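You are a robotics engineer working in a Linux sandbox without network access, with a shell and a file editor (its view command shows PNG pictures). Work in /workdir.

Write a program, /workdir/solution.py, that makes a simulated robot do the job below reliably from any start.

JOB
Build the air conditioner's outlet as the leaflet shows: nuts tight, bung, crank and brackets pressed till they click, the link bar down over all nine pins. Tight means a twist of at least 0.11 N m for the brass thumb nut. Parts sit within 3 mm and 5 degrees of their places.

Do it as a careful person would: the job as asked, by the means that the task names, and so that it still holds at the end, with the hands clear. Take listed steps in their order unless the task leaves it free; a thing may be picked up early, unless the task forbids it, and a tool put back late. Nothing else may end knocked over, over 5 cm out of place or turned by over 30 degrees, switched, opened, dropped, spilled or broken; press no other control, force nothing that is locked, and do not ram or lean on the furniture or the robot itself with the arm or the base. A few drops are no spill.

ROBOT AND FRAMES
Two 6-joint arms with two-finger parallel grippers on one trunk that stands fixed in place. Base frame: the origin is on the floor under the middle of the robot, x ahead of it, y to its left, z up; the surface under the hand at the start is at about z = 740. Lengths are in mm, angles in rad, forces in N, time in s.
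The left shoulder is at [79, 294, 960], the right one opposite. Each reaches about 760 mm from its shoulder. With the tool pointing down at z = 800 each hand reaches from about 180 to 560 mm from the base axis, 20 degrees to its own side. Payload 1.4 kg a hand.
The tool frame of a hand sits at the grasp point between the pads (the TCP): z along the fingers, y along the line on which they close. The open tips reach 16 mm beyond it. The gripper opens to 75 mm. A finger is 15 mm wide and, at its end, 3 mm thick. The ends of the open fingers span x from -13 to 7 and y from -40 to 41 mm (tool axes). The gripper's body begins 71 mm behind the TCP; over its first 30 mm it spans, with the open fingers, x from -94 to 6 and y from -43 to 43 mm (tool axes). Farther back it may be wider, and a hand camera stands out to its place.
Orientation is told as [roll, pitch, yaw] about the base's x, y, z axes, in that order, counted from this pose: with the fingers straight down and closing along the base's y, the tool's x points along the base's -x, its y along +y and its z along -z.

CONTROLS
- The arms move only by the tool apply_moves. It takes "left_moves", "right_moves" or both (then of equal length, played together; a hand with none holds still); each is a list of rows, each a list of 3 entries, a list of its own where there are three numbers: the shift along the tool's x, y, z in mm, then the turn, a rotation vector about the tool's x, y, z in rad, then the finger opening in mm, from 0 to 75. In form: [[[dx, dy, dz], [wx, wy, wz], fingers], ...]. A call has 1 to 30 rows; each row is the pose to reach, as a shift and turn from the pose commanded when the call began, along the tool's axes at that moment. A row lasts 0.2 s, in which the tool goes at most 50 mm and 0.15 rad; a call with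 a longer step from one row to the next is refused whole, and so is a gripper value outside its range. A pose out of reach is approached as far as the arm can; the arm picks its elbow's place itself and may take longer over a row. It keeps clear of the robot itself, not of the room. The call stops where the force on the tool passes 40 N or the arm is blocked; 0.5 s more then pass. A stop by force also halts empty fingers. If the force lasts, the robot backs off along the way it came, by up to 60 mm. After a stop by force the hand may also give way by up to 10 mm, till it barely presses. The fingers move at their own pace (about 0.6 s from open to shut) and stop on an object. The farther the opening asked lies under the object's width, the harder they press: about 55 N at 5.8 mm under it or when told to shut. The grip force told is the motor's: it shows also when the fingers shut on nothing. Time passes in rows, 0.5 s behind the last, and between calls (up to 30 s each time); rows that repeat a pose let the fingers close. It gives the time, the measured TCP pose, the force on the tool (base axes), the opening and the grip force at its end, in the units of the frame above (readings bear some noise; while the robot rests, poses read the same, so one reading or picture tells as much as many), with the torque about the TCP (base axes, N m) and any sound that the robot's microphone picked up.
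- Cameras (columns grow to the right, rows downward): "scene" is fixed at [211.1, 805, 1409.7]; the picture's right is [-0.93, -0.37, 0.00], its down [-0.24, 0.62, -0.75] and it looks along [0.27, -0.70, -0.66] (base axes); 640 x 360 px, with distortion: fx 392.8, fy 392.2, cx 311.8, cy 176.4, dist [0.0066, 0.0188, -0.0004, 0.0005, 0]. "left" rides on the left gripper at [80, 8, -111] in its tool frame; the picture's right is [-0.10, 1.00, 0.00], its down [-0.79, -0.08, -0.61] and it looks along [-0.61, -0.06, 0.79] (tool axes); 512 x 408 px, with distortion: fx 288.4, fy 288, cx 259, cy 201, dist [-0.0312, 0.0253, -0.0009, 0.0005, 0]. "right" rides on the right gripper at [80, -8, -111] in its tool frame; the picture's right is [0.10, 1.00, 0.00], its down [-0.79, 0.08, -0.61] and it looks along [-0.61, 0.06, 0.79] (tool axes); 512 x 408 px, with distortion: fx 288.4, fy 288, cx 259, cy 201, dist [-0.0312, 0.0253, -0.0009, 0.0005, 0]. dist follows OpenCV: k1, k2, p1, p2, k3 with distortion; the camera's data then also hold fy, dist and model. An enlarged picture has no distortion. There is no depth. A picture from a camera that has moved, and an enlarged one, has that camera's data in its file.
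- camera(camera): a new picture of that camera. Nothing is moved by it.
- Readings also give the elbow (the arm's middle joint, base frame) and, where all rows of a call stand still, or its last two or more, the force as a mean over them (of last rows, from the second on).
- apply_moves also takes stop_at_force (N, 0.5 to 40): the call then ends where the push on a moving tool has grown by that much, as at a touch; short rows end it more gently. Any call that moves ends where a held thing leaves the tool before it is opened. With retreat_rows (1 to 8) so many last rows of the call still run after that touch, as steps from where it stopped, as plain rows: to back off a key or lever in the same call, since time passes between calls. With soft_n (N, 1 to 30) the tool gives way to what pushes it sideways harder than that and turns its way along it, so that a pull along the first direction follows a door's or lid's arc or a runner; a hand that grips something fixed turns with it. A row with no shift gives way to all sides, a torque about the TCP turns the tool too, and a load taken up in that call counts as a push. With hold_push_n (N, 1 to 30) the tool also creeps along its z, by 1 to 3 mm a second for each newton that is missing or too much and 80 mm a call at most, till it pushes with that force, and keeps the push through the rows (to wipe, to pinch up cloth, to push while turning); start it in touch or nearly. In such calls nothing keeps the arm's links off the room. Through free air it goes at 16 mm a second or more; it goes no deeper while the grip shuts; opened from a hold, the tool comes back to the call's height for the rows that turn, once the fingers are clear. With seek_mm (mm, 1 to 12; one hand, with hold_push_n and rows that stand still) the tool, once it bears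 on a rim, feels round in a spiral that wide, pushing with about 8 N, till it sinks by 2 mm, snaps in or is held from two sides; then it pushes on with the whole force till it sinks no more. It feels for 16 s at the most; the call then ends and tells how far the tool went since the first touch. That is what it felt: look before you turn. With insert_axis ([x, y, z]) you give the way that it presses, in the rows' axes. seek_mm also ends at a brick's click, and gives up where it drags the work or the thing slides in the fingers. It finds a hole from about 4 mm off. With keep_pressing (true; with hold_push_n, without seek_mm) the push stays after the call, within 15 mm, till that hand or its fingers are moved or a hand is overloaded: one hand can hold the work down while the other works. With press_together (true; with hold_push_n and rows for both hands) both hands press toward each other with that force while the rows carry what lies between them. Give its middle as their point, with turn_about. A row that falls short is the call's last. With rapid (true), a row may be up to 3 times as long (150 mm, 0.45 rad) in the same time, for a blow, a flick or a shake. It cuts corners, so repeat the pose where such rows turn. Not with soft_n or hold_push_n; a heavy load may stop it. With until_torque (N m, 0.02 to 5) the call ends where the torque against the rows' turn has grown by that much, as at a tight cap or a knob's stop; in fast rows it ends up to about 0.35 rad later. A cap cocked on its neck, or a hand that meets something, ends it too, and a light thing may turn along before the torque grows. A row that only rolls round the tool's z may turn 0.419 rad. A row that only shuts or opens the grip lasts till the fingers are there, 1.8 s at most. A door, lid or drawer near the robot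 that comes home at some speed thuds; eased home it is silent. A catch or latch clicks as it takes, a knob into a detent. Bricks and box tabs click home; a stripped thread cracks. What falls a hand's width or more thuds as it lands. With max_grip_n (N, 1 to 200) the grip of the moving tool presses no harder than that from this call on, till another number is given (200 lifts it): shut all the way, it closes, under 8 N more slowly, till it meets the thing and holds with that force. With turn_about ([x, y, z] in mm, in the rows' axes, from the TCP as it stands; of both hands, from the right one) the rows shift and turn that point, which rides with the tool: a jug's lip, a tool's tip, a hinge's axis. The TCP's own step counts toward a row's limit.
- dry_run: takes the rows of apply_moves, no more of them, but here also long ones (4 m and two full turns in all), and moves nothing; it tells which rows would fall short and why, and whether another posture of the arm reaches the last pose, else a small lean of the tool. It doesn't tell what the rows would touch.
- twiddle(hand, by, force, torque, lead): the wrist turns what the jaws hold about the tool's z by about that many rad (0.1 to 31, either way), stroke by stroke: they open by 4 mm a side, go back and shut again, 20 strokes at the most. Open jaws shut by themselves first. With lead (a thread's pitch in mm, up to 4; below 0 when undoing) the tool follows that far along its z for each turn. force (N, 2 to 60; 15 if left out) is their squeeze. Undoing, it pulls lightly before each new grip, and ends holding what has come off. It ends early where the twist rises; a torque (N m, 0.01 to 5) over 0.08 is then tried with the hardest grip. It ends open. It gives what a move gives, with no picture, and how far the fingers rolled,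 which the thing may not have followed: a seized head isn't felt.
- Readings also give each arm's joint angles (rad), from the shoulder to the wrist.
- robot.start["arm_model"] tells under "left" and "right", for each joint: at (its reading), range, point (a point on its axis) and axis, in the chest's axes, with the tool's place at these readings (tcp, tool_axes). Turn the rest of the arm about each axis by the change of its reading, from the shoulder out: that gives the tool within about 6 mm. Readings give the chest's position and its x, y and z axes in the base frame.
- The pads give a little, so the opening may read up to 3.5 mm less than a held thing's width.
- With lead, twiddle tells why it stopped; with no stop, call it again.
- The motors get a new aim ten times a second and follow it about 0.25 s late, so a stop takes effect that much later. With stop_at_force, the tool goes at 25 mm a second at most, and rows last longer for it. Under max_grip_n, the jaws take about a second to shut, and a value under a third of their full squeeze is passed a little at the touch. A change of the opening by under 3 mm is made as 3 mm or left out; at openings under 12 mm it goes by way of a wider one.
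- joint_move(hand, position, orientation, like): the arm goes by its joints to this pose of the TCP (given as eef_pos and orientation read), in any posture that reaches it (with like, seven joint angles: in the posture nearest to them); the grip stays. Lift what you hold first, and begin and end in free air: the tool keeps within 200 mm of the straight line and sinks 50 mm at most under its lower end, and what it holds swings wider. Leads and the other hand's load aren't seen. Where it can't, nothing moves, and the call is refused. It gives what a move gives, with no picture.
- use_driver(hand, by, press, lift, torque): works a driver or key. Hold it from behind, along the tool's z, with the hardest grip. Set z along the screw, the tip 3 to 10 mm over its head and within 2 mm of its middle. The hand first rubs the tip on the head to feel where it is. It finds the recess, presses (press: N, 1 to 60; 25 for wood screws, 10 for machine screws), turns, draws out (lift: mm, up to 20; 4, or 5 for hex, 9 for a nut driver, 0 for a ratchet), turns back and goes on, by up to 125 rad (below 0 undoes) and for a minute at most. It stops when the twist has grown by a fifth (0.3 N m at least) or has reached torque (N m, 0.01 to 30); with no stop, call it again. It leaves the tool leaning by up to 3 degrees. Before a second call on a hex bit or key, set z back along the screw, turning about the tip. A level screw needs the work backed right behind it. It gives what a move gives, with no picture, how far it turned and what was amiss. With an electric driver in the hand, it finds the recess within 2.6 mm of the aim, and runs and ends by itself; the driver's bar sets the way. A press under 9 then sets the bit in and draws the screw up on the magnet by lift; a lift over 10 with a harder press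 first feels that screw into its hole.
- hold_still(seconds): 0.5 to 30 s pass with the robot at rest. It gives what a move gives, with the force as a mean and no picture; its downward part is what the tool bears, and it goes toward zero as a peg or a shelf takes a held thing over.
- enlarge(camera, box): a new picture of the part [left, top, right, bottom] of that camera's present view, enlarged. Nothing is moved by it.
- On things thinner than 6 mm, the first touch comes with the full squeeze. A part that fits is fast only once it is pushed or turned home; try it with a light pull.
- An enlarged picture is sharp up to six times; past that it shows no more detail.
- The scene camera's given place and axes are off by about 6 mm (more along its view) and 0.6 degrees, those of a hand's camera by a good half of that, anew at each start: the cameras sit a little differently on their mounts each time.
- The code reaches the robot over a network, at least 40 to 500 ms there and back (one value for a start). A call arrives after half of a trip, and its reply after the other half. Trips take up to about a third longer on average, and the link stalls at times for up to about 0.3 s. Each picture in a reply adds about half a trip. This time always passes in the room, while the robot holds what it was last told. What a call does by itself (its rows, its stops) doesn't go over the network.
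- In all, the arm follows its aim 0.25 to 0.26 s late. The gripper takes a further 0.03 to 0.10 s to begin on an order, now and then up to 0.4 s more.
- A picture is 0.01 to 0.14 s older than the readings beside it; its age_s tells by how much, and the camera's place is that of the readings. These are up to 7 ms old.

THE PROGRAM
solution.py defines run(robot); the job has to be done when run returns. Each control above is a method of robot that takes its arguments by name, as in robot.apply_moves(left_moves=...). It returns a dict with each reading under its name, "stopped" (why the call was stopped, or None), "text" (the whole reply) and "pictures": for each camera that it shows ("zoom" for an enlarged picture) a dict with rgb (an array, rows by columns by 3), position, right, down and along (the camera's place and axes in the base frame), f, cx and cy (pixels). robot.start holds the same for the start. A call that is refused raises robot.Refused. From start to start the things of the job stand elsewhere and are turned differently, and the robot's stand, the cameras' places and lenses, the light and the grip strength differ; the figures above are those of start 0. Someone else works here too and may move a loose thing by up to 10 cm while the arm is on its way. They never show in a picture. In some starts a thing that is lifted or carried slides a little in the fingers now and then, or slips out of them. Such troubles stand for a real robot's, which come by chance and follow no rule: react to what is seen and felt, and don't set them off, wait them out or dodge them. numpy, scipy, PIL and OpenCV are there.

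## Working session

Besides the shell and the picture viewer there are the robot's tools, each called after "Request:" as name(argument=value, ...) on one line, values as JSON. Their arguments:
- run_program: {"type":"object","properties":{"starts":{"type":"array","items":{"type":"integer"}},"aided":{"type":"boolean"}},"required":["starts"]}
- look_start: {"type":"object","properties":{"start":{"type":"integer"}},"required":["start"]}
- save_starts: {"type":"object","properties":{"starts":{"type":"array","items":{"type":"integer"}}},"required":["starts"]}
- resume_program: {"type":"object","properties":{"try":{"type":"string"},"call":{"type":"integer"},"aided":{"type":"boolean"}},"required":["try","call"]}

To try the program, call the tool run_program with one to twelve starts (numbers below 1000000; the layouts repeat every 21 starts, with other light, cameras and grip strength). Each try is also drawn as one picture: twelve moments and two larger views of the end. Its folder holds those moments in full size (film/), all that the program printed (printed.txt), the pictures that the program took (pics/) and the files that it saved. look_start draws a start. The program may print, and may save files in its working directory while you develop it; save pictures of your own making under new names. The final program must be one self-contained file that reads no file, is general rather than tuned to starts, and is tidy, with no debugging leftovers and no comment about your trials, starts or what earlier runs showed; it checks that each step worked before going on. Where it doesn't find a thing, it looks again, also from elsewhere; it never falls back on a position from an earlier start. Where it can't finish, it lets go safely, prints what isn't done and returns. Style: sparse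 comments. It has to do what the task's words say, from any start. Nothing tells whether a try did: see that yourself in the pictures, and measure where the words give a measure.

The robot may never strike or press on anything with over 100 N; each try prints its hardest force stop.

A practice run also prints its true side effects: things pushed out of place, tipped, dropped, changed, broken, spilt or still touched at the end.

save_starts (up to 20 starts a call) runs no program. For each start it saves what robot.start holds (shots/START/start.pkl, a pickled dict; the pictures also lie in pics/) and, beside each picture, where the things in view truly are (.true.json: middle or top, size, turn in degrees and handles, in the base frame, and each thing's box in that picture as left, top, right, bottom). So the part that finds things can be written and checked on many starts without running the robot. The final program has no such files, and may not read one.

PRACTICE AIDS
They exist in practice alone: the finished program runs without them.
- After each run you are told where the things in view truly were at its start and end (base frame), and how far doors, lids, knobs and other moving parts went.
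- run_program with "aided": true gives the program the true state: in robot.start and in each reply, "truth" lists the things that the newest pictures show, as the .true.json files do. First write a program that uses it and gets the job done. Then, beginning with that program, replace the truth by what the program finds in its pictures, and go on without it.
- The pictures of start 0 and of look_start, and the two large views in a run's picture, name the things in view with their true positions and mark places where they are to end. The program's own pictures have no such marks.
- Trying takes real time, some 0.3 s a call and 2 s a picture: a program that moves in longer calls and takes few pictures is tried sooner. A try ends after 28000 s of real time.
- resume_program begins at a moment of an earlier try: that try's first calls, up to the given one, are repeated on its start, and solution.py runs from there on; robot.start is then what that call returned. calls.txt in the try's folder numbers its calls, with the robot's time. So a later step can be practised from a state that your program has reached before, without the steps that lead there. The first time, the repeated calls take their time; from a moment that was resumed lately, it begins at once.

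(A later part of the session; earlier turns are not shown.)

```bash
cd /workdir; cat src/scene.py
```

```text
# ---------------------------------------------------------------- finding things

GRID_X, GRID_Y, CELL = np.arange(60, 1000, 4.0), np.arange(-720, 800, 4.0), 4.0
Blob = collections.namedtuple('Blob', 'p mm patch middle known')


def colours(view, white):
    hue, sat, val = cv2.split(cv2.cvtColor((view.img / white).astype(np.float32), cv2.COLOR_RGB2HSV))
    hue = (hue + 30) % 360 - 30
    out = np.zeros(hue.shape, np.uint8)
    out[(sat < 0.1) | (sat < 0.25) & (hue > 15) & (hue < 105)] = PALE
    out[(hue >= 105) & (hue < 180) & (sat >= 0.1) & (sat < 0.4)] = MAT
    out[val < 0.3] = DARK
    # Mat and wood keep their tint in the shade.
    red, green, blue = cv2.split(cv2.GaussianBlur((view.img / white).astype(np.float32), (0, 0), 1.0))
    out[(val < 0.3) & (green - (red + blue) / 2 > 0.112 * (green + 0.02))] = MAT
    out[(hue > 17) & (hue < 40) & (sat > 0.3) & (val > 0.2) | (val < 0.3) & (red - blue > 0.35 * (red + 0.02))] = WOOD
    for colour, lo, hi, least in ((BRASS, 34, 62, 0.6), (ORANGE, 15, 28, 0.65), (ORANGE, 15, 26, 0.55), (RED, -15, 15, 0.5),
                                  (BLUE, 200, 230, 0.45)):
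        out[(hue >= lo) & (hue < hi) & (sat > least) & (val > 0.06)] = colour
    # Brass that mirrors wood is as red as wood in the shade.
    _, patch = cv2.connectedComponents(((out == BRASS) | (hue >= 27) & (hue < 34) & (sat > 0.75) & (val > 0.06)).astype(np.uint8))
    share = np.bincount(patch.ravel(), (out == BRASS).ravel()) / np.maximum(np.bincount(patch.ravel()), 1)
    out[share[patch] > 0.2] = BRASS
    return out


def plan_view(views, masks, z):
    """For each cell of the plane at height z, the share of the pictures whose mask covers it."""
    pts = np.stack(np.meshgrid(GRID_X, GRID_Y, [z], indexing='ij'), -1)[:, :, 0]
    share, weight = np.zeros((2,) + pts.shape[:2], np.float32)
    for view, mask in zip(views, masks):
        local = apply(inv(view.T), pts)
        uv = view.pixels(local)
        w = view.free(uv) * (local[..., 2] > 30) * (100 / np.linalg.norm(local, axis=2)) ** 3
        share += w * sample(mask.astype(np.float32), uv)
        weight += w
    return share / (weight + 1e-5)


def oblongs(share, length, width, most):
    """Places and headings at which an oblong of that size stands out."""
    n = int(math.hypot(length, width) / 2 / CELL) + 7
    x, y = np.meshgrid(*[np.arange(-n, n + 1) * CELL] * 2, indexing='ij')
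    yaws = np.arange(0, math.pi, min(5 * DEG, width / length))
    worth = []
    for a in yaws:
        out = np.maximum(np.abs(x * math.cos(a) + y * math.sin(a)) - length / 2,
                         np.abs(y * math.cos(a) - x * math.sin(a)) - width / 2)
        inside, ring = out < 0, (out > 4) & (out < 22)
        worth.append(cv2.filter2D(share, -1, inside / inside.sum() - ring / ring.sum(), borderType=cv2.BORDER_CONSTANT))
    which, worth = np.argmax(worth, 0), np.max(worth, 0)
    peaks = np.argwhere((worth == cv2.dilate(worth, disc(12))) & (worth > 0.25))
    peaks = sorted(map(tuple, peaks), key=lambda p: -worth[p])[:most]
    return [shift(GRID_X[i], GRID_Y[j]) @ rot_z(yaws[which[i, j]]) for i, j in peaks]


def level_pivot(kind, T):
    return pose(kind.middle, T[:3, :3].T)


class Scene:
    """What lies where, as far as the pictures have shown it."""

    def __init__(self, belief):
        self.belief, self.things, self.white, self.base = belief, [], {}, None
        self.bare, self.strange = np.zeros((2, len(GRID_X), len(GRID_Y)), bool)
        self.outline = oblong(GRID_X[0], GRID_X[-1], GRID_Y[0], GRID_Y[-1])
        self.mistaken = []

    def all(self, kind):
        return [t for t in self.things if t.kind is kind]

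    def loose(self, kind):
        return [t for t in self.all(kind) if t.seat is None and not t.held]

    def missing(self, kind):
        return len(self.all(kind)) < kind.count

    def forget(self, thing):
        self.belief.forget(thing)
        if thing in self.things:
            self.things.remove(thing)

    def standing(self, but=None):
        for thing in self.things:
            if thing.seat is not None and thing is not but:
                thing.T = self.base.T @ thing.seat
        return [t for t in self.things if not t.held and t is not but]

    def paint(self, view):
        if view.colours is None:
            white = self.white.get(view.hand)
            view.colours = colours(view, np.percentile(view.img[~view.blocked], 93, axis=0) if white is None else white)
        return view.colours

    def screens(self, view, thing, T):
        """The other things that may hide some of this one."""
        found = [(BEAM, np.eye(4))] * bool(min(view.T[0, 3], T[0, 3]) < 200)
        tool = view.T @ inv(self.belief.mount(view.hand))
        ray = apply(T, thing.kind.middle) - view.T[:3, 3]
        for other in self.standing(thing) + [t for t in [view.load] if t and t.held and t is not thing]:
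            To = tool @ other.T if other.held else other.T
            d = apply(To, other.kind.middle) - view.T[:3, 3]
            beside = np.linalg.norm(d - ray * np.clip(d @ ray / (ray @ ray), 0, 1))
            if beside < other.kind.radius + thing.kind.radius and other.kind is not LEAFLET:
                found.append((other.kind.shape, To))
        return found

    def weigh(self, view, thing):
        view.T = self.belief.camera(view)
        self.paint(view)
        found = self.belief.match(view, thing, () if thing.held else self.screens(view, thing, thing.T))
        found.shown = found.amount > 8
        found.worth = found.score if found.shown and found.surprise < 60 else -1.0
        return found

    def see(self, view, thing, least=0.55, slip=None):
        """Refines the thing's pose on this picture, if it shows there about as expected or has slipped that far."""
        found = self.weigh(view, thing)
        if slip and found.worth < (0.7 if thing.held else 0.85):
            origin = np.zeros(3) if thing.held else None
            with self.belief.trial():
                self.belief.loosen(thing, slip, origin)
                wider = self.weigh(view, thing)
            # The farther a held part is to have moved, the more of its edges must speak for that.
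            gain = (1.12 + 0.03 * wider.surprise + 0.01 * np.linalg.norm(wider.update[2][3:]) / DEG) * thing.held
            if wider.worth > max(found.worth + 0.1, least, 0.6) and wider.worth * wider.amount > gain * found.worth * found.amount:
                self.belief.loosen(thing, slip, origin)
                found = wider
        found.good = found.worth >= least
        if found.good:
            self.belief.accept(view, found)
        return found

    def find_large(self, kind, views, least=0.4, fallen=None):
        """Finds such a thing where it belongs, or where it has fallen onto something of that height."""
        thing = (self.all(kind) + [Thing(kind)])[0]
        masks = []
        for view in views:
            view.T = self.belief.camera(view)
            mask = (self.paint(view) == kind.colour) & self.telling(view, kind.colour)
            for other in self.standing(thing):
                if other.kind.colour == kind.colour and (other.kind is not LEAFLET or kind is not BASE):
                    mask &= ~silhouette(other.kind.shape.solids, view, other.T, 3)
            masks.append(mask)
        aloft = kind in (BAR, LOUVRE)
        rest = TABLE + (15 * aloft if fallen is None else fallen)
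        length, width = (420, 130) if kind is LEAFLET else (kind.high - kind.low)[:2]
        share = plan_view(views, masks, rest + (0 if kind is LEAFLET else min(kind.high[2], 15) / 2))
        if kind is LEAFLET:
            share = cv2.morphologyEx(share, cv2.MORPH_CLOSE, disc(4))
        places = oblongs(share, length, width, 3)
        laid = [t.T for t in self.all(BAR) + self.all(LOUVRE)]
        if kind is RACK and laid:
            between = shift(*np.mean(laid, 0)[:2, 3]) @ rot_z(heading(laid[0]))
            places = [T for T in places if gap(T, between)[0] < 110] + [between]
        spread = (25, 25, 2, 2, 2, 4) if kind is LEAFLET else (14, 4, 5, 1.5, 1, 2) if aloft else (20, 20, 1.5, 0.5, 0.5, 4)
        spread, best = (spread if fallen is None else (14, 6, 7, 10, 4, 3)), None
        for place in places:
            for flip in range(360 // kind.turn % 2 + 1):
                T = raised(place, rest) @ rot_z(flip * math.pi) @ shift(y=-width / 2 * (kind is LEAFLET))
                if thing.T is not None and kind.turn == 360 and T[:3, 0] @ thing.T[:3, 0] < 0 and not aloft:
                    continue
                shown = sorted(views, key=lambda v: -silhouette(kind.shape.solids, v, T)[~v.blocked].sum())[:2]
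                candidate, agree, amount = Thing(kind), 0.0, 0.0
                with self.belief.trial():
                    self.belief.put(candidate, T, spread, T)
                    for view in shown:
                        found = self.belief.match(view, candidate, self.screens(view, thing, T))
                        agree, amount = agree + found.score * found.amount, amount + found.amount
                        if found.score > 0.5:
                            self.belief.accept(view, found)
                if agree / (amount + 10) > least:
                    least, best = agree / (amount + 10), candidate.T
            if least > 0.8:
                break
        if best is None:
            return None
        if aloft or kind is LEAFLET:
            self.belief.put(thing, best, (6, 4, 4, 1.5, 1, 1.5), best)
        else:
            self.belief.put(thing, shift(*best[:2, 3], TABLE) @ rot_z(heading(best)), (10, 10, 0.2, 0.05, 0.05, 2))
        if thing not in self.things:
            self.things.append(thing)
        thing.worth = least
        return thing

    def beneath(self, p):
        """The things that parts can rest on, each with how far p lies within its outline."""
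        boards = [t for t in self.things if t.kind in BOARDS]
        return [(t, (t.kind.high - np.abs(apply(inv(t.T), p)))[:2].min()) for t in boards]

    def floors(self, p):
        """The heights that a part near p may rest at, each with the height of the surface around it."""
        found, covered = [], False
        for thing, inside in self.beneath(p):
            x, y, _ = apply(inv(thing.T), p)
            top = TABLE + BOARDS[thing.kind]
            covered |= inside > 15
            if inside > -15:
                found.append((top, top))
                found += [(TABLE + z, top) for hx, hy, r, z in HOLLOWS.get(thing.kind, ())
                          if math.hypot(x - hx, y - hy) < r + 14]
        return found + [(TABLE, TABLE)] * (not covered)

    def borne(self, p, surface):
        """Whether a surface of that height lies open under p."""
        boards = self.beneath(p)
        if surface == TABLE:
            return all(inside < 0 for _, inside in boards)
        return any(inside > -4 for _, inside in boards)

    def inside(self, p):
        return cv2.pointPolygonTest(np.float32(self.outline), (float(p[0]), float(p[1])), True)

    def table(self):
        cells = np.zeros(self.bare.shape, np.uint8)
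        cv2.fillConvexPoly(cells, np.int32((self.outline - (GRID_X[0], GRID_Y[0])) / CELL)[:, ::-1], 1)
        return cv2.erode(cells, disc(1)) > 0

    def telling(self, view, colour):
        """The pixels at which a part of that colour would stand out."""
        mask = ~view.blocked
        if colour in (PALE, DARK):
            p = view.on_plane(np.stack(np.meshgrid(np.arange(view.w), np.arange(view.h)), -1), TABLE)
            if colour == PALE:
                mask &= sample(np.pad(self.table(), 1).astype(np.uint8), (p[..., 1::-1] - (GRID_Y[0], GRID_X[0])) / CELL + 1) > 0
            mask &= ~silhouette(BEAM.solids, view, np.eye(4), view.f[0] / 30)
        return mask

    def blobs(self, view, colour, but=None):
        """Patches of that colour, of a part's size, that no known thing accounts for."""
        paint, known = self.paint(view), self.telling(view, colour)
        for other in self.standing(but):
            if other.kind.colour == colour:
                known &= ~silhouette(other.kind.shape.solids, view, other.T, view.f[0] / (25 if other.kind is LEAFLET else 110))
        mask = ((paint == colour) & known).astype(np.uint8)
        if colour == PALE:
            mask = cv2.morphologyEx(mask, cv2.MORPH_OPEN, disc(1 + view.f[0] / 700))
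        found, masks = [], [(cv2.morphologyEx(mask, cv2.MORPH_CLOSE, disc(view.f[0] / 280)), 1.2)]
        for mask, thin in masks:
            n, index, stats, middles = cv2.connectedComponentsWithStats(mask)
            for i in np.flatnonzero(stats[1:, 4] > 20) + 1:
                p = view.on_plane(middles[i], TABLE + (35 if colour == DARK else 10))
                mm = apply(inv(view.T), p)[2] / view.f[0]
                area, length = stats[i, 4] * mm * mm, stats[i, 2:4].max() * mm
                if not 0 < mm * view.f[0] < 650 or self.inside(p) < -20 or not 70 < area < 6000:
                    continue
                if length > 85 and thin < 3:
                    # A part's patch may hang together with the line of some edge.
                    masks.append((cv2.morphologyEx(np.uint8(index == i), cv2.MORPH_OPEN, disc(max(thin / mm, 1))), thin + 1))
                if area < 3500 and length < 100 and shoulder_distance(nearest_hand(p), p) < 800:
                    away = cv2.distanceTransform((index != i).astype(np.uint8), cv2.DIST_L2, 3)
                    ground = [MAT] + [t.kind.colour for t, inside in self.beneath(p) if inside > -40 and t.kind.colour != colour]
                    around = (away > 3) & (away < 4 + 8 / mm) & known
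                    if around.any() and np.isin(paint[around], ground).mean() > (0.15 if colour == DARK else 0.3):
                        found.append(Blob(p, mm, index == i, middles[i], known))
        return found

    def identify(self, view, kind, blob, thing=None, leaning=False):
        """The pose of such a part that best explains the patch."""
        cut, uv = view.window(blob.middle, 1.5 * kind.radius / blob.mm, 56)
        target = sample(blob.patch.astype(np.float32), uv) > 0.5
        known = view.free(uv, 0) & (sample(blob.known.astype(np.float32), uv) > 0.5)
        well = silhouette([[apply(t.T, t.kind.shape.well)] for t in self.all(PARTS_BLOCK)], cut, np.eye(4))

        def centre(mask):
            return np.argwhere(mask).mean(0)[::-1] if mask.any() else vec(28, 28)

        def overlap(T, surface):
            mask = silhouette(kind.shape.solids, cut, T, floor=surface)
            if well.any():
                mask |= silhouette(kind.shape.solids, cut, T) & well
            mask &= known
            return (mask & target).sum() / max((mask | target).sum(), 1), centre(mask)

        def guess(rest, yaw, floor, surface):
            z = floor + apply(rest, kind.middle)[2]
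            T = shift(*view.on_plane(blob.middle, z)[:2], floor) @ rot_z(yaw * DEG) @ rest
            T = pose(cut.on_plane(aim, z) - cut.on_plane(overlap(T, surface)[1], z)) @ T
            bonus = 0.1 * min(blob.mm + 0.2, 1) * (rest[2, 2] > 0.99 and kind not in (CRANK, BRACKET))
            bonus -= 0.12 * (not leaning and not self.borne(apply(T, kind.middle), surface))
            return overlap(T, surface)[0] + bonus, bonus, T, (rest, yaw, floor, surface)

        aim = centre(target)
        guesses = [guess(rest, yaw, *floor) for rest in kind.rests + kind.leanings * leaning
                   for floor in self.floors(view.on_plane(blob.middle, TABLE + 8 + apply(rest, kind.middle)[2]))
                   for yaw in range(0, (kind.turn or 1) if abs(rest[2, 2]) > 0.99 else 360, 20)]
        guesses.sort(key=lambda g: -g[0])
        best, tried = None, []
        outside, inside = (cv2.distanceTransform(m.astype(np.uint8), cv2.DIST_L2, 3) for m in (~blob.patch, blob.patch | ~blob.known))
        away = np.where(blob.known, np.where(blob.patch, 0.5 - inside, outside - 0.5), np.nan).astype(np.float32)
        screens = self.screens(view, thing or Thing(kind), guesses[0][2])
        for share, bonus, T, (rest, yaw, floor, surface) in guesses:
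            if share < max(0.4, guesses[0][0] - 0.2) or len(tried) == 8:
                break
            if any(np.abs(T[:3, 1:] - other[:3, 1:]).max(0) @ (1, 1, 0.15) < 0.55 for other in tried):
                continue
            tried.append(T)
            spins = kind.turn or abs(T[2, 2]) < 0.9
            T = max((guess(rest, yaw + d * bool(spins), floor, surface) for d in (0, -7, 7)), key=lambda g: g[0])[2]
            spread = (6, 6, 7, 15, 15, 12) if leaning else (4, 4, 1.5, 1.5, 1.5, 12 if spins else 0.1)
            how = kind.shape, [view], T, spread, level_pivot(kind, T)
            near = fit(*how, np.maximum(kind.radius * vec(0.3, 0.2, 0.14, 0.1, 0.07) / blob.mm, 3), True,
                       screens=screens, away=away, floor=surface - 0.5).T
            near = max(T, near, key=lambda T: overlap(T, surface)[0])
            reaches = [r for r in (14, 9, 6, 4) if r < 2.5 / blob.mm] + [3, 2, 2]
            found = fit(*how, reaches, dark=kind.dark, screens=screens, start=near)
            found.worth = overlap(found.T, surface)[0] + 0.6 * found.score + bonus
            if kind is MOTOR:
                shaft = silhouette(kind.shape.solids[-1:], view, found.T, 1)
                found.worth += 0.15 if (view.colours[shaft] == BRASS).sum() > 0.06 * shaft.sum() else -0.15
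            found.rest, found.floor = rest, floor
            if best is None or found.worth > best.worth:
                best = found
        return best

    def taken(self, kind, T, but=None):
        """Whether a like part is known to be there."""
        p = apply(T, kind.middle)
        for other in [t for t in self.standing(but) if t.kind in SMALL and t.kind.colour == kind.colour]:
            sure = other.seat is not None or other in self.belief.things
            if np.linalg.norm((other.middle() - p)[:2 + sure]) < (0.4 if sure else 0.8) * kind.radius + 8 * (not sure):
                return True
        return False

    def find_small(self, views, leaning=False):
        """Adds the parts that are still missing."""
        for view in views:
            view.T = self.belief.camera(view)
        for colour in sorted({k.colour for k in SMALL if self.missing(k)}):
            patches = [(view, blob) for view in views for blob in self.blobs(view, colour)]
            finds = []
            for view, blob in sorted(patches, key=lambda vb: vb[1].mm):
                if any(f.worth > 1.3 and (silhouette(k.shape.solids, view, f.T) & blob.patch).sum() > 0.3 * blob.patch.sum()
                       for k, f in finds):
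                    continue
                for kind in (k for k in SMALL if k.colour == colour and self.missing(k)):
                    found = self.identify(view, kind, blob, leaning=leaning)
                    if found and found.score > 0.5 and self.inside(found.T[:3, 3]) > -8:
                        found.worth -= 0.002 * max(gap(found.T, self.base.T)[0] - 520, 0)
                        finds += [(kind, found)] * bool(found.worth > 0.9)
            for kind, found in sorted(finds, key=lambda kf: -kf[1].worth):
                thing = Thing(kind, found.T)
                mistaken = [p for k, p in self.mistaken if k is kind and np.linalg.norm(thing.middle() - p) < 0.8 * kind.radius + 8]
                if self.missing(kind) and not self.taken(kind, found.T) and found.worth > min(0.9 + 0.2 * len(mistaken), 1.3):
                    thing.worth = found.worth
                    self.things.append(thing)

    def gone(self, view, thing):
        """Whether the picture shows the thing's place without it."""
        mask = silhouette(thing.kind.shape.solids, view, thing.T)
        whole, (u, v) = mask.sum(), view.project(thing.middle())
        if not (0 < u < view.w and 0 < v < view.h and whole > 40):
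            return False
        mask &= ~view.blocked
        for shape, T in self.screens(view, thing, thing.T):
            if T[2, 3] + shape.corners[:, 2].max() > TABLE + 26:
                mask &= ~silhouette(shape.solids[1:] if shape is BASE.shape else shape.solids, view, T)
        near = silhouette(thing.kind.shape.solids, view, thing.T, view.f[0] / 30 * (thing.kind in SMALL))
        return mask.sum() > 0.7 * whole and (near & (self.paint(view) == thing.kind.colour)).sum() < 0.2 * whole

    def review(self, view):
        """Brings the scene up to date with one wide picture."""
        for board in [t for t in self.things if t.kind in (BASE, VANE_BLOCK, PARTS_BLOCK)]:
            if (silhouette(board.kind.shape.solids[:1], view, board.T) & ~view.blocked).sum() > 6000:
                self.see(view, board, 0.7)
        for thing in [t for kind in SMALL for t in self.loose(kind) if self.gone(view, t)]:
            self.forget(thing)
        self.find_small([view])

    def examine(self, view, thing):
        """Finds out anew, from a close picture, how a small part lies; its worth tells how plain that is."""
        kind = thing.kind
        blobs = [b for b in self.blobs(view, kind.colour, thing) if np.linalg.norm((b.p - thing.middle())[:2]) < kind.radius + 25]
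        finds = []
        for leaning in (False, True):
            if all(f.worth < 1.35 for f in finds):
                for found in [f for f in (self.identify(view, kind, b, thing, leaning) for b in blobs) if f]:
                    found.worth -= 0.06 * leaning
                    finds += [found] * bool(found.worth > 0.95 and not self.taken(kind, found.T, thing))
        spin = 4 if kind.turn or abs(thing.T[2, 2]) < 0.9 else 0.1
        ways, least, worth = [(thing.T, (6, 6, 1.5, 2, 2, 1.5 * spin), 0.0)], 0.62 if kind is MOTOR else 0.72, 0.0
        if finds:
            found = max(finds, key=lambda f: f.worth - 0.01 * gap(f.T, thing.T)[0])
            turn = found.T @ inv(found.rest)
            flat = shift(*turn[:2, 3], found.floor) @ rot_z(heading(turn)) @ found.rest
            stands = found.rest[2, 2] > 0.99
            spin, least, worth = 0.1 if stands and not kind.turn else 4, 0.55, found.worth
            ways = [(found.T, (4, 4, 5, 8, 8, spin), 0.0)]
            if any(found.rest is rest for rest in kind.rests):
                ways.append((flat, (4, 4, 0.4, 0.4, 0.4, spin) if stands else (4, 4, 0.7, 1.5, 1.5, spin), 0.07))
        if kind is MOTOR:
            ways += [(T @ rot_z(math.pi), *rest) for T, *rest in ways]
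        scores = []
        for T, spread, bonus in ways:
            with self.belief.trial():
                self.belief.put(thing, T, spread)
                scores.append(self.see(view, thing, 0).score + bonus)
        T, spread, at_rest = ways[np.argmax(scores)]
        self.belief.put(thing, T, spread)
        thing.worth = worth if at_rest else min(worth, 1.0)
        return self.see(view, thing, least).good

    def study(self, views):
        """Makes what it can of a set of pictures."""
        for view in views:
            if self.base is None:
                self.base = self.find_large(BASE, [view], 0.75)
                if self.base:
                    self.see(view, self.base)
        if self.base is None:
            return
        plates = {v: silhouette(BASE.shape.solids[:1], v, self.base.T) for v in views}
        for view in sorted(views, key=lambda v: -plates[v].sum()):
            view.T = self.belief.camera(view)
            plate = silhouette(BASE.shape.solids[:1], view, self.base.T) & ~view.blocked
            if plate.sum() > 2500 and self.see(view, self.base, 0.8).good and view.hand not in self.white:
                plate = silhouette(BASE.shape.solids[:1], view, self.base.T) & ~view.blocked
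                self.white[view.hand] = np.percentile(view.img[plate], 70, axis=0)
            view.colours = None
        self.bare |= plan_view(views, [self.paint(v) == MAT for v in views], TABLE) > 0.6
        cells = np.argwhere(cv2.morphologyEx(self.bare.astype(np.uint8), cv2.MORPH_OPEN, disc(3)))
        if len(cells):
            self.outline = cv2.boxPoints(cv2.minAreaRect(np.float32(cells * CELL + (GRID_X[0], GRID_Y[0]))))
        for kind in (LOUVRE, BAR, VANE_BLOCK, PARTS_BLOCK, RACK, LEAFLET):
            if not self.all(kind) and self.find_large(kind, views):
                for view in views:
                    self.see(view, self.all(kind)[0], 0.7)
        covered = plan_view(views, [~np.isin(self.paint(v), (MAT, DARK, 0)) for v in views], TABLE + 8) > 0.8
        self.find_small(views)
        covered = covered.astype(np.uint8)
        for thing in self.standing():
            cells = (apply(thing.T, thing.kind.shape.corners)[:, :2] - (GRID_X[0], GRID_Y[0])) / CELL
            hull = cv2.convexHull(np.int32(cells[:, ::-1]))
            cv2.fillConvexPoly(covered, hull, 0)
            cv2.polylines(covered, [hull], True, 0, 12)
        self.strange |= (cv2.morphologyEx(covered, cv2.MORPH_OPEN, disc(4)) > 0) & self.table()
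```

```bash
cd /workdir; cat src/belief.py src/arm.py src/dbg.py
```

```text
# ---------------------------------------------------------------- where the hands and things truly are

LINK_MASS = (1.0, 1.0, 0.4, 0.35, 0.9)
LINK_CENTRE = ((0, 0, 132), (-50, 0, 120), (0, 0, 60), (0, 0, 20), (15, 0, 70))
JOINT_AXIS = (2, 1, 1, 1, 0, 2)


def joint_lines(hand, q):
    F = frames(hand, q)
    return F, np.array([f[:3, 3] for f in F[:6]]), np.array([f[:3, k] for f, k in zip(F, JOINT_AXIS)])


def weight_torque(hand, q):
    F, points, axes = joint_lines(hand, q)
    torque = np.zeros(6)
    for i, (mass, centre) in enumerate(zip(LINK_MASS, LINK_CENTRE)):
        arm = apply(F[i + 1], centre) - points[:i + 2]
        torque[:i + 2] += 9.81e-3 * mass * (arm[:, 0] * axes[:i + 2, 1] - arm[:, 1] * axes[:i + 2, 0])
    return torque


def about(point, x):
    """A small motion x, given in the room's axes about point."""
    return pose(point) @ exp(x) @ pose(-point)


def carried(R, origin, p):
    """How p moves with a small motion that is given in the axes R about origin."""
    return np.block([[R, np.cross(R.T, p - origin).T], [np.zeros((3, 3)), R]])


class Belief:
    """One Kalman filter over the joints' errors, the camera mounts and the poses of the things.

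    A joint's error is an offset, a sag under weight, a once-a-turn ripple and a local rest that
    fades as the arm moves on; the arm's foot may be off as well."""

    SIZE = 42
    LOCAL, ROOT, MOUNT = slice(24, 30), slice(30, 36), slice(36, 42)
    LOCAL_SPREAD, KEEP = vec(0.08, 0.07, 0.09, 0.15, 0.15, 0.15) * DEG, vec(0.88, 0.96, 0.97, 0.96, 0.93, 0.93)
    MEAN = np.concatenate([vec(0, 0.4, -0.3, 1, 0, 0) * DEG, vec(0, 0.02, 0.1, 0.3, 0.75, 0.2) * DEG, np.zeros(18),
                           vec(0, 0, 0.5, 0, -0.65, 0) * MM_DEG, np.zeros(6)])
    SPREAD = np.concatenate([vec(0.35, 0.2, 0.2, 2, 1.3, 2.3) * DEG, vec(0, 0.02, 0.03, 0.08, 0.2, 0.8) * DEG,
                             np.full(12, 0.12 * DEG), LOCAL_SPREAD, vec(12, 10, 2, 0.15, 0.15, 0.3) * MM_DEG,
                             vec(3.5, 2.5, 4, 0.3, 0.3, 0.3) * MM_DEG])

    def __init__(self, start):
        self.told = {hand: inv(read_pose(hand, start)) @ camera_pose(start['pictures'][hand]) for hand in SIDE}
        self.first = {hand: i * self.SIZE for i, hand in enumerate(SIDE)}
        self.x = np.concatenate([self.MEAN, self.MEAN, np.zeros(len(SMALL))])
        self.P = np.diag(np.concatenate([self.SPREAD, self.SPREAD, np.full(len(SMALL), 0.01)]) ** 2)
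        self.q = {hand: read_joints(hand, start) for hand in SIDE}
        self.things = []
        for hand, q in self.q.items():
            T = forward(hand, q)
            J = self.hand_motion(hand, q, T[:3, 3])[:3]
            J[:, self.part(hand, self.MOUNT)] = 0
            S, noise = J @ self.P @ J.T, np.eye(3) * 4.0 ** 2
            self.learn(J, S + noise, T[:3, 3] - (T @ self.error(hand, q))[:3, 3], 0)

    def part(self, hand, which=slice(0, SIZE)):
        return slice(self.first[hand] + which.start, self.first[hand] + which.stop)

    def fade(self, hand, q):
        return math.exp(-np.linalg.norm(q - self.q[hand]) / 0.6)

    def terms(self, hand, q):
        return np.array([np.ones(6), weight_torque(hand, q), np.sin(q), np.cos(q), np.full(6, self.fade(hand, q))])

    def flex(self, hand):
        """How far the links bend about each joint, per N m."""
        return np.maximum(self.x[self.part(hand, slice(6, 12))], 0)

    def error(self, hand, q):
        """The true tool pose in the axes of the pose that is read."""
        x = self.x[self.part(hand)]
        dq = (self.terms(hand, q) * x[:30].reshape(5, 6)).sum(0)
        return inv(forward(hand, q)) @ about(root(hand), x[self.ROOT]) @ forward(hand, q + dq)

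    def mount(self, hand):
        return exp(self.x[self.part(hand, self.MOUNT)]) @ self.told[hand]

    def camera(self, view):
        return view.read @ self.error(view.hand, view.q) @ self.mount(view.hand)

    def move_to(self, hand, q):
        keep = self.fade(hand, q) * self.KEEP
        k = self.part(hand, self.LOCAL)
        self.x[k] *= keep
        self.P[k] *= keep[:, None]
        self.P[:, k] *= keep
        self.P[k, k] += np.diag(self.LOCAL_SPREAD ** 2) * (1 - keep ** 2)
        self.q[hand] = q

    def slot(self, thing):
        i = len(self.x) + 6 * self.things.index(thing)
        return slice(i, i + 6)

    def put(self, thing, T, spread, axes=None, on=None):
        """Forgets what was known of the thing's pose; with on, the new one is known from that thing's."""
        if thing not in self.things:
            self.things.append(thing)
            self.P = np.pad(self.P, (0, 6))
        k, F = self.slot(thing), np.eye(len(self.P))
        F[k] = 0
        if on:
            F[k, self.slot(on)] = carried(np.eye(3), on.T[:3, 3], T[:3, 3])
        self.P = F @ self.P @ F.T
        thing.T = T
        self.loosen(thing, spread, axes=axes)

    def forget(self, thing):
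        if thing in self.things:
            self.P = np.delete(np.delete(self.P, self.slot(thing), 0), self.slot(thing), 1)
            self.things.remove(thing)

    @contextlib.contextmanager
    def trial(self):
        """What is learnt meanwhile is forgotten afterwards."""
        x, P, things, poses = self.x.copy(), self.P.copy(), list(self.things), [t.T for t in self.things]
        try:
            yield
        finally:
            self.x, self.P, self.things = x, P, things
            for thing, T in zip(things, poses):
                thing.T = T

    def loosen(self, thing, spread, origin=None, axes=None):
        k = self.slot(thing)
        p = thing.T[:3, 3]
        J = carried(np.eye(3) if axes is None else axes[:3, :3], p if origin is None else origin, p)
        self.P[k, k] += J @ np.diag((np.asarray(spread) * MM_DEG) ** 2) @ J.T

    def reframe(self, thing, hand, q, tool, taken):
        """A held thing's pose is kept in the tool's axes, any other in the room's."""
        self.move_to(hand, q)
        world = thing.T if taken else tool @ thing.T
        J = self.hand_motion(hand, q, world[:3, 3])
        J[:, self.part(hand, self.MOUNT)] = 0
        k, R = self.slot(thing), np.kron(np.eye(2), tool[:3, :3])
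        F = np.eye(len(self.P))
        F[k] = R.T @ (F[k] - J) if taken else R @ F[k] + J
        self.P = F @ self.P @ F.T
        thing.T, thing.held = (inv(tool) @ world if taken else world), taken
        self.rescale(thing.kind)

    def rescale(self, kind):
        """How large a small part seems depends on how it is lit and what lies behind it."""
        if kind in SMALL:
            k = 2 * self.SIZE + SMALL.index(kind)
            self.x[k] = self.P[k] = self.P[:, k] = 0
            self.P[k, k] = (0.015 if kind is VANE else 0.01) ** 2

    def hand_motion(self, hand, q, p):
        """How a point p that rides with the camera moves as each unknown changes."""
        F, points, axes = joint_lines(hand, q)
        joint = np.vstack([np.cross(axes, p - points).T, axes.T])
        J = np.zeros((6, len(self.P)))
        J[:, self.part(hand)] = np.hstack([joint * t for t in self.terms(hand, q)] +
                                          [carried(np.eye(3), root(hand), p), carried(F[6][:3, :3], F[6][:3, 3], p)])
        return J

    def learn(self, J, S, motion, cov):
        K = self.P @ J.T @ np.linalg.inv(S)
        step = K @ motion
        self.P -= K @ (S - cov) @ K.T
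        self.P = (self.P + self.P.T) / 2
        self.x += step[:len(self.x)]
        for thing in self.things:
            thing.T = about(thing.T[:3, 3], step[self.slot(thing)]) @ thing.T

    def match(self, view, thing, screens=()):
        """Fits the thing in the picture; the result goes to accept if it is good."""
        if thing.held:
            view.T = self.mount(view.hand)
            J = np.zeros((6, len(self.P)))
            J[:, self.part(view.hand, self.MOUNT)] = -carried(np.eye(3), np.zeros(3), thing.T[:3, 3])
        else:
            view.T = self.camera(view)
            J = -self.hand_motion(view.hand, view.q, thing.T[:3, 3])
        J[:, self.slot(thing)] = np.eye(6)
        T, ray = thing.T, thing.middle() - view.T[:3, 3]
        if thing.kind in SMALL:
            scale = 2 * self.SIZE + SMALL.index(thing.kind)
            T, J[:3, scale] = pose(ray * self.x[scale]) @ T, ray
        S = J @ self.P @ J.T + np.diag((thing.kind.blur * MM_DEG) ** 2)
        S[:3, :3] += np.outer(ray, ray) * thing.kind.scale_blur ** 2
        pivot = pose(R=thing.T[:3, :3].T)
        tint = None if view.colours is None else view.colours == thing.kind.colour
        found = locate(thing.kind.shape, view, T, S, pivot, tint, dark=thing.kind.dark, screens=screens)
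        found.update = J, S, log(inv(T @ pivot) @ found.T @ pivot), found.cov
        found.surprise = found.update[2] @ np.linalg.solve(S, found.update[2])
        view.T = self.camera(view)
        return found

    def accept(self, view, found):
        self.learn(*found.update)
        view.T = self.camera(view)

    def match_fingers(self, hand, views):
        """Finds the camera's true mount from the fingers in its pictures."""
        J = np.zeros((6, len(self.P)))
        J[:, self.part(hand, self.MOUNT)] = -np.eye(6)
        for view in views:
            tips = Shape([s for s in finger_solids(view.opening) if s[0][0, 2] > -40], step=1.5)
            tips.keep((tips.points[:, 2] > -28) & (np.abs(tips.points[:, 2] + 11.4) > 0.05))
            view.T = self.mount(hand)
            view.blocked[:] = False
            S = J @ self.P @ J.T + np.diag((0.08 * MM_DEG) ** 2)
            found = locate(tips, view, np.eye(4), S, np.eye(4), dark=1, outline=True)
            if found.score < 0.5:
                return False
            self.learn(J, S, log(found.T), found.cov)
        return True


# ---------------------------------------------------------------- one arm

STIFFNESS = vec(300, 420, 380, 14, 13, 10.2)
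SCATTER = np.diag((vec(0.6, 0.6, 0.9, 0.25, 0.25, 0.25) * MM_DEG) ** 2)
PLAY, NEAR_ENOUGH = 0.0025, 0.0007


class Arm:
    """Moves one hand to true poses and takes its pictures.

    The first joint has play: read and sent tell where its link stands, and its motor is led by that much."""

    def __init__(self, robot, hand, belief):
        self.robot, self.hand, self.belief = robot, hand, belief
        self.clicked = self.dropped = False
        self.link = read_joints(hand, robot.start)[0]
        self.note(robot.start)
        self.sent, self.lead, self.doubt = self.read, self.ahead, 2 * SCATTER
        self.opening = 75.0
        self.held = None

    def note(self, reply):
        self.reply = reply
        self.clicked |= 'snap' in reply['text']
        self.dropped |= 'left the tool' in reply['text']
        read, self.q = read_pose(self.hand, reply), read_joints(self.hand, reply)
        motor = joints(self.hand, read)[0]
        self.q[0] = self.link = np.clip(self.link, motor - PLAY, motor + PLAY)
        self.ahead = motor - self.link
        self.read = self.spun(read, -self.ahead)
        self.width = reply[self.hand + '_opening']
        self.force = vec(*reply[self.hand + '_force'])

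    def spun(self, T, angle):
        return about(root(self.hand), vec(0, 0, 0, 0, 0, angle)) @ T

    def pose(self):
        return self.read @ self.belief.error(self.hand, self.q)

    def aim(self, T):
        """The pose to command so that the hand truly comes to T."""
        q = self.q
        for _ in range(4):
            R = T @ inv(self.belief.error(self.hand, q))
            q = joints(self.hand, R)
        return forward(self.hand, q)

    def play(self, poses, opening=None, **how):
        """Commands these poses, a row each; says whether the hand got through them."""
        if opening is not None:
            self.opening = float(min(max(opening, 0), 75))
        poses = [T for A, B in zip([self.sent] + poses, poses) for T in between(A, B, 45, 0.14)]
        for chunk in (poses[i:i + 30] for i in range(0, len(poses), 30)):
            origin, steps, link = self.spun(self.sent, self.lead), [], self.link
            self.lead = 0.0
            for T, turn in zip(chunk, joints(self.hand, np.array(chunk))[:, 0]):
                if abs(turn - link) > NEAR_ENOUGH:
                    if (turn - link) * self.lead < 0:
                        self.link = link
                    self.lead, link = math.copysign(PLAY, turn - link), turn
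                steps.append(log(inv(origin) @ self.spun(T, self.lead)))
            for a, b in zip(steps, steps[1:]):
                turn = np.linalg.norm(b[3:])
                if turn > 2 and a[3:] @ b[3:] < 0:
                    b[3:] *= 1 - 2 * math.pi / turn
            rows = [[s[:3].tolist(), s[3:].tolist(), self.opening] for s in steps]
            self.note(self.robot.apply_moves(**{self.hand + '_moves': rows}, **how))
            if self.reply['stopped'] or 'out of reach' in self.reply['text']:
                self.sent, self.lead, self.doubt = self.read, self.ahead, 4 * SCATTER
                return not self.reply['stopped'] and gap(self.read, chunk[-1])[0] < 3
            J = carried(np.eye(3), self.sent[:3, 3], chunk[-1][:3, 3])
            self.sent, self.doubt = chunk[-1], J @ self.doubt @ J.T + 0.02 * SCATTER
        return True

    def trim(self):
        """Rows count from the last command, which isn't told; a hand at rest in free air shows it."""
        read = self.spun(self.read, self.ahead - self.lead)
        miss = np.concatenate([(read - self.sent)[:3, 3], log(read @ inv(self.sent))[3:]])
        if miss @ np.linalg.solve(self.doubt + SCATTER, miss) > 50:
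            self.doubt = self.doubt + np.outer(miss, miss)
        gain = self.doubt @ np.linalg.inv(self.doubt + SCATTER)
        self.sent = about(self.sent[:3, 3], gain @ miss) @ self.sent
        self.doubt = self.doubt - gain @ self.doubt

    def stir(self, T, rows):
        """Rows that barely move: the motors close in on their aim only while it changes."""
        return [raised(T, 0.1 * (i % 2)) for i in range(rows, 0, -1)][1:] + [T] if rows else []

    def line(self, T, step=25.0, stir=0, opening=None, **how):
        B = self.aim(T)
        return self.play(between(self.sent, B, step, step / 150) + self.stir(B, stir), opening, **how)

    def swing(self, qs, stir=0, opening=None):
        """Goes by the joints through the postures qs."""
        poses, qa = [], joints(self.hand, self.sent)
        for qb in qs:
            far, turn = np.max([gap(forward(self.hand, qa + (qb - qa) * t), forward(self.hand, qa + (qb - qa) * (t + 0.1)))
                                for t in np.arange(10) / 10], 0)
            n = int(max(far / 4.0, turn / 0.0135)) + 1
            poses += [forward(self.hand, qa + (qb - qa) * (i + 1) / n) for i in range(n)]
            qa = qb
        return not poses or self.play(poses + self.stir(poses[-1], stir), opening)

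    def fingers(self, opening, rows=1, **how):
        return self.play([self.sent] * rows, opening, **how)

    def leverage(self, q, point):
        """The joints' torques for a push of one newton straight down at the point."""
        _, points, axes = joint_lines(self.hand, q)
        return -np.cross(axes, point - points)[:, 2] / 1000

    def press(self, point, most, travel):
        """Pushes straight down at the point, ever harder, till a snap is heard. Joints and links give
        way aslant, so each joint is led on by as much as it will yield."""
        rest, flex = self.sent, self.belief.flex(self.hand)
        torque = self.leverage(joints(self.hand, rest), point)
        local = apply(inv(self.pose()), point)
        drive, sunk, push = 0.0, 0.0, max(self.force[2], 0)

        def lean(wanted):
            nonlocal drive, push
            drive += 0.6 * (wanted - push)
            ok = self.swing([joints(self.hand, raised(rest, -sunk)) + torque * (drive / STIFFNESS + wanted * flex)])
            push = max(self.force[2], 0)
            return ok

        for _ in range(30):
            if self.clicked or push > most or not lean(min(push + 6, most + 2)):
                break
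            true = forward(self.hand, joints(self.hand, self.read) - torque * push * flex)
            sunk = np.clip(apply(rest, local)[2] - apply(true, local)[2], 0, travel)
        if not self.reply['stopped']:
            for _ in range(6):
                if push > 3.5:
                    lean(max(push - 15, 0) * 0.8)
        return self.clicked

    def sees(self, p):
        local = apply(inv(self.pose() @ self.belief.mount(self.hand)), p)
        return 60 < local[2] < 260 and (np.abs(local[:2]) < vec(0.65, 0.5) * local[2]).all()

    def look(self, points=None, most=5.0):
        """A picture; with points, one enlarged as far as they all stay in it."""
        zoom = 1.0
        if points is not None:
            local = apply(inv(self.pose() @ self.belief.mount(self.hand)), points)
            uv = np.clip(local[:, :2] / np.maximum(local[:, 2:], 20) * self.lens[0] + self.lens[1], 0, self.lens[2])
            zoom = min(most, (self.lens[2] / (np.ptp(uv, axis=0) + 1)).min())
        if zoom < 1.25:
            picture = self.robot.camera(camera=self.hand)['pictures'][self.hand]
        else:
            half = self.lens[2] / 2 / zoom
            middle = np.clip((uv.min(0) + uv.max(0)) / 2, half, self.lens[2] - half)
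            box = np.concatenate([middle - half, middle + half]).tolist()
            picture = self.robot.enlarge(camera=self.hand, box=box)['pictures']['zoom']
        view = View(picture, self.belief.mount(self.hand))
        view.hand, view.q, view.read, view.opening, view.load = self.hand, self.q, self.read, self.width, self.held
        view.blocked = silhouette(gripper_solids(self.width), view, np.eye(4), 2 + zoom)
        self.belief.move_to(self.hand, self.q)
        view.T = self.belief.camera(view)
        return view

    @property
    def lens(self):
        picture = self.robot.start['pictures'][self.hand]
        return picture['f'], vec(picture['cx'], picture['cy']), vec(*picture['rgb'].shape[1::-1])


# ---- debug
import time as _time, traceback as _tb, pickle as _pk
np.set_printoptions(precision=1,suppress=True,linewidth=200)
_OUT=open('out.txt','w'); _N=dict(pic=0,t=0,call=0,job=None); _print=print
def say(*a): _print('%4.0f c%d'%(_N['t'],_N['call']),*a,file=_OUT,flush=True)
def print(*a): say('PRINT',*a); _print(*a)
def _p(T): return '%s y%.0f t%.0f'%(T[:3,3],heading(T)/DEG,tilt(T)/DEG)
def _wrap(cls,name,before=None,after=None):
    f=getattr(cls,name)
    def g(*a,**k):
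        if before: before(*a,**k)
        r=f(*a,**k)
        if after: after(r,*a,**k)
        return r
    setattr(cls,name,g)
def _note(r,arm,reply):
    _N['t']=reply['time']; _N['call']+=reply is not arm.robot.start
    ex=[l[:150] for l in reply['text'].split('\n') if not l.startswith(('left_','right_','chest','time','left joints','right joints','stops so far','picture','Picture')) and reply is not arm.robot.start]
    if ex or _N.get('press'): say('    !',arm.hand[0],'F',arm.force,'M',np.array(reply[arm.hand+'_ft_torque']).round(2).tolist(),'z%.1f'%arm.pose()[2,3],'w',arm.width,*ex)
_wrap(Arm,'note',None,_note)
class _TimeUp(BaseException): pass
def _look(v,arm,*a,**k):
    _N['pic']+=1; _N['call']+=1; v.n=_N['pic']; v.items=[]
    if v.n>_N.get('limit',900): raise _TimeUp()
_FITS=[]
_wrap(Arm,'look',None,_look)
def _snap(v):
    im=(255*(v.raw[:,:,::-1]/255.)**.75).astype(np.uint8)
    for uv,good in v.items:
        for p in uv[::2]: cv2.circle(im,tuple(np.round(p*8).astype(int)),5,(0,255,0) if good else (0,0,255),-1,cv2.LINE_AA,3)
    cv2.putText(im,str(v.n),(4,400),0,.6,(0,255,255),1); cv2.imwrite('v%03d.jpg'%v.n,im,[cv2.IMWRITE_JPEG_QUALITY,80])
def _see(f,S,v,t,least=.55,slip=None):
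    if _N.get('quiet') or least==0: return
    T=v.T@inv(S.belief.mount(v.hand))@t.T if t.held else t.T
    _C=inv(v.T); _FITS.append(dict(n=v.n,kind=t.kind.name,held=t.held,C=_C@(v.T@inv(S.belief.mount(v.hand))@f.T if t.held else f.T),cam=v.T,mount=S.belief.mount(v.hand),hand=v.hand,opening=v.opening,score=f.score,amount=f.amount,good=f.good,
        screens=[(next((k.name for k in KINDS if k.shape is s),'beam'),_C@To) for s,To in (() if t.held else S.screens(v,t,T))]))
    v.items.append((edge_points(t.kind.shape,v,T,screens=() if t.held else S.screens(v,t,T))[1],f.good)); _snap(v)
    say('    v%d'%v.n,'held' if t.held else 'see',t.kind.name,'%.2f/%d s%.0f'%(f.score,f.amount,f.surprise),f.update[2]/MM_DEG,'' if f.good else 'BAD')
_wrap(Scene,'see',None,_see)
def _study(r,S,V):
    _N['quiet']=0
    for t in S.things: say('  thing',t.kind.name,_p(t.T),'w%.2f'%t.worth)
_wrap(Scene,'study',lambda *a:_N.update(quiet=1),_study)
_wrap(Scene,'examine',None,lambda r,S,v,t:say('  examine',t.kind.name,r,_p(t.T),'w%.2f'%t.worth))
_wrap(Scene,'forget',lambda S,t:say('  forget',t.kind.name,_p(t.T)))
_wrap(Belief,'match_fingers',None,lambda r,B,h,V:say('fingers',h,r,B.x[B.part(h,B.MOUNT)]/MM_DEG))
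_wrap(Job,'fit',lambda J,t:say('FIT',t.kind.name,t.seat[:3,3],'cpu%.0f'%_time.process_time()),lambda r,J,t:say('FITTED',t.kind.name,'base',_p(J.scene.base.T)))
_wrap(Job,'carry',lambda J,t,l,*_:say(' carry',t.kind.name,l.hand,'w%.1f cost%.1f'%(l.width,l.cost),'from',_p(t.T@l.G),'to',_p(J.planner.world(l.site)@l.onto@l.G),l.site.anchor.kind.name if l.site.anchor else 'table'))
_wrap(Job,'place',lambda J,a,s,o:say(' place w',a.width,a.reply[a.hand+'_grip_force']),lambda r,J,a,s,o:say(' placed F',a.force))
_wrap(Job,'release',lambda J,a,c:say('   release w',a.width))
_wrap(Job,'pick',None,lambda r,J,a,t,l:say(' picked inhand',log(t.T@l.G)/MM_DEG))
_wrap(Arm,'trim',lambda a:say('      trim',(a.spun(a.read,a.ahead-a.lead)-a.sent)[:3,3],'%.1f'%(gap(a.read,a.sent)[1]/DEG)))
_wrap(Job,'read_seat',None,lambda r,J,a,t,g:say(' measure',t.kind.name,*([None] if r is None else (r[:3,3],Rotation.from_matrix(r[:3,:3]).as_euler('zyx',True)[::-1])),'ray',unit(apply(inv(J.scene.base.T)@a.pose(),(80,0,-111))-g[:3,3])*10,'base',J.scene.base.T[:2,3],'%.1f'%(heading(J.scene.base.T)/DEG)))
_wrap(Planner,'stroke',None,lambda r,*a:say(' stroke',r))
_wrap(Arm,'press',lambda *a:_N.update(press=1),lambda *a:_N.update(press=0))
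_wrap(Job,'put_down',lambda *a:say(' put_back'))
_wrap(Planner,'refuges',None,lambda r,P,*a:say(' refuges',[(_p(P.world(l.site)),l.site.entry,round(l.cost,1)) for l in r]))
_wrap(Planner,'haul',None,lambda r,P,far:say(' haul',far,r and (r[0],_p(P.scene.base.T@r[1]),r[2])))
_wrap(Job,'slide',lambda *a:_N.update(press=1),lambda *a:_N.update(press=0))
_wrap(Job,'survey',lambda *a:_N.update(press=0))
_wrap(Job,'watch',None,lambda r,J,a,an,g,*_:say('     at',(a.pose()@a.held.T-g)[:3,3],Rotation.from_matrix((a.pose()@a.held.T@inv(g))[:3,:3]).as_rotvec()/DEG,'F',a.force))
_misfit=misfit
def misfit(k,T,g):
    r=_misfit(k,T,g); say('   misfit',np.array(r)); return r
_play=Arm.play
def _pl(a,poses,opening=None,**how):
    r=_play(a,poses,opening,**how)
    if 'until_torque' in how: say('   turn',how,r,len(poses),'F',a.force,'M',a.reply[a.hand+'_ft_torque'],'w',a.width,a.reply[a.hand+'_grip_force'],'yaw%.0f'%(heading(a.pose()@DOWN)/DEG))
    return r
Arm.play=_pl
def run(robot):
    J=_N['job']=Job(robot)
    only=ONLY(robot.start) if 'ONLY' in globals() else None
    if only and isinstance(only[0],str): EXPERIMENT(J,only[0]); only=only[1:]
    if only:
        keep=[id(z) for i in only for z in STEPS[i][1]]; fit0=J.fit; J.fit=lambda t: fit0(t) if id(t.seat) in keep else True; rc=J.recheck; J.recheck=lambda k: rc(k) if {4,5,6}<=set(only) else True
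    fit1=J.fit
    def fit2(t):
        try: fit1(t)
        except Trouble:
            if t.kind not in (BUNG,NUT,BRACKET): raise
            print('SKIPPED',t.kind.name)
    J.fit=fit2
    try: J.run()
    except _TimeUp: print('TIME UP')
    except Exception: say(_tb.format_exc()); _print(_tb.format_exc()[-300:])
    _pk.dump(_FITS,open('fits.pkl','wb')); say('scales',J.belief.x[84:]*100)
    say('END cpu%.0f'%_time.process_time())
_leg=Planner.leg
_wrap(Planner,'shortfall',lambda *a:_N.update(nodump=1),lambda r,*a:(say(' shortfall',r),_N.update(nodump=0)))
_wrap(Planner,'pull',None,lambda r,P,t,m:say(' pull',t.kind.name,len(m),r and (r[0],_p(r[1]),r[2])))
_wrap(Job,'drag',lambda *a:_N.update(press=1),lambda *a:_N.update(press=0))
_wrap(Job,'search',lambda J,k:J.scene.missing(k) and say(' search',k.name),None)
def _lg(P,thing,goal,spare=(),detours=True,give=0):
    r=_leg(P,thing,goal,spare,detours,give)
    if r is None and detours and not _N.get('nodump'): _pk.dump((P.belief.x,[(t.kind.name,t.T,t.seat,t is thing) for t in P.scene.things],P.scene.bare,P.scene.strange,P.scene.outline,goal.T),open('nogrip%d.pkl'%_N['call'],'wb'))
    return r
Planner.leg=_lg
```

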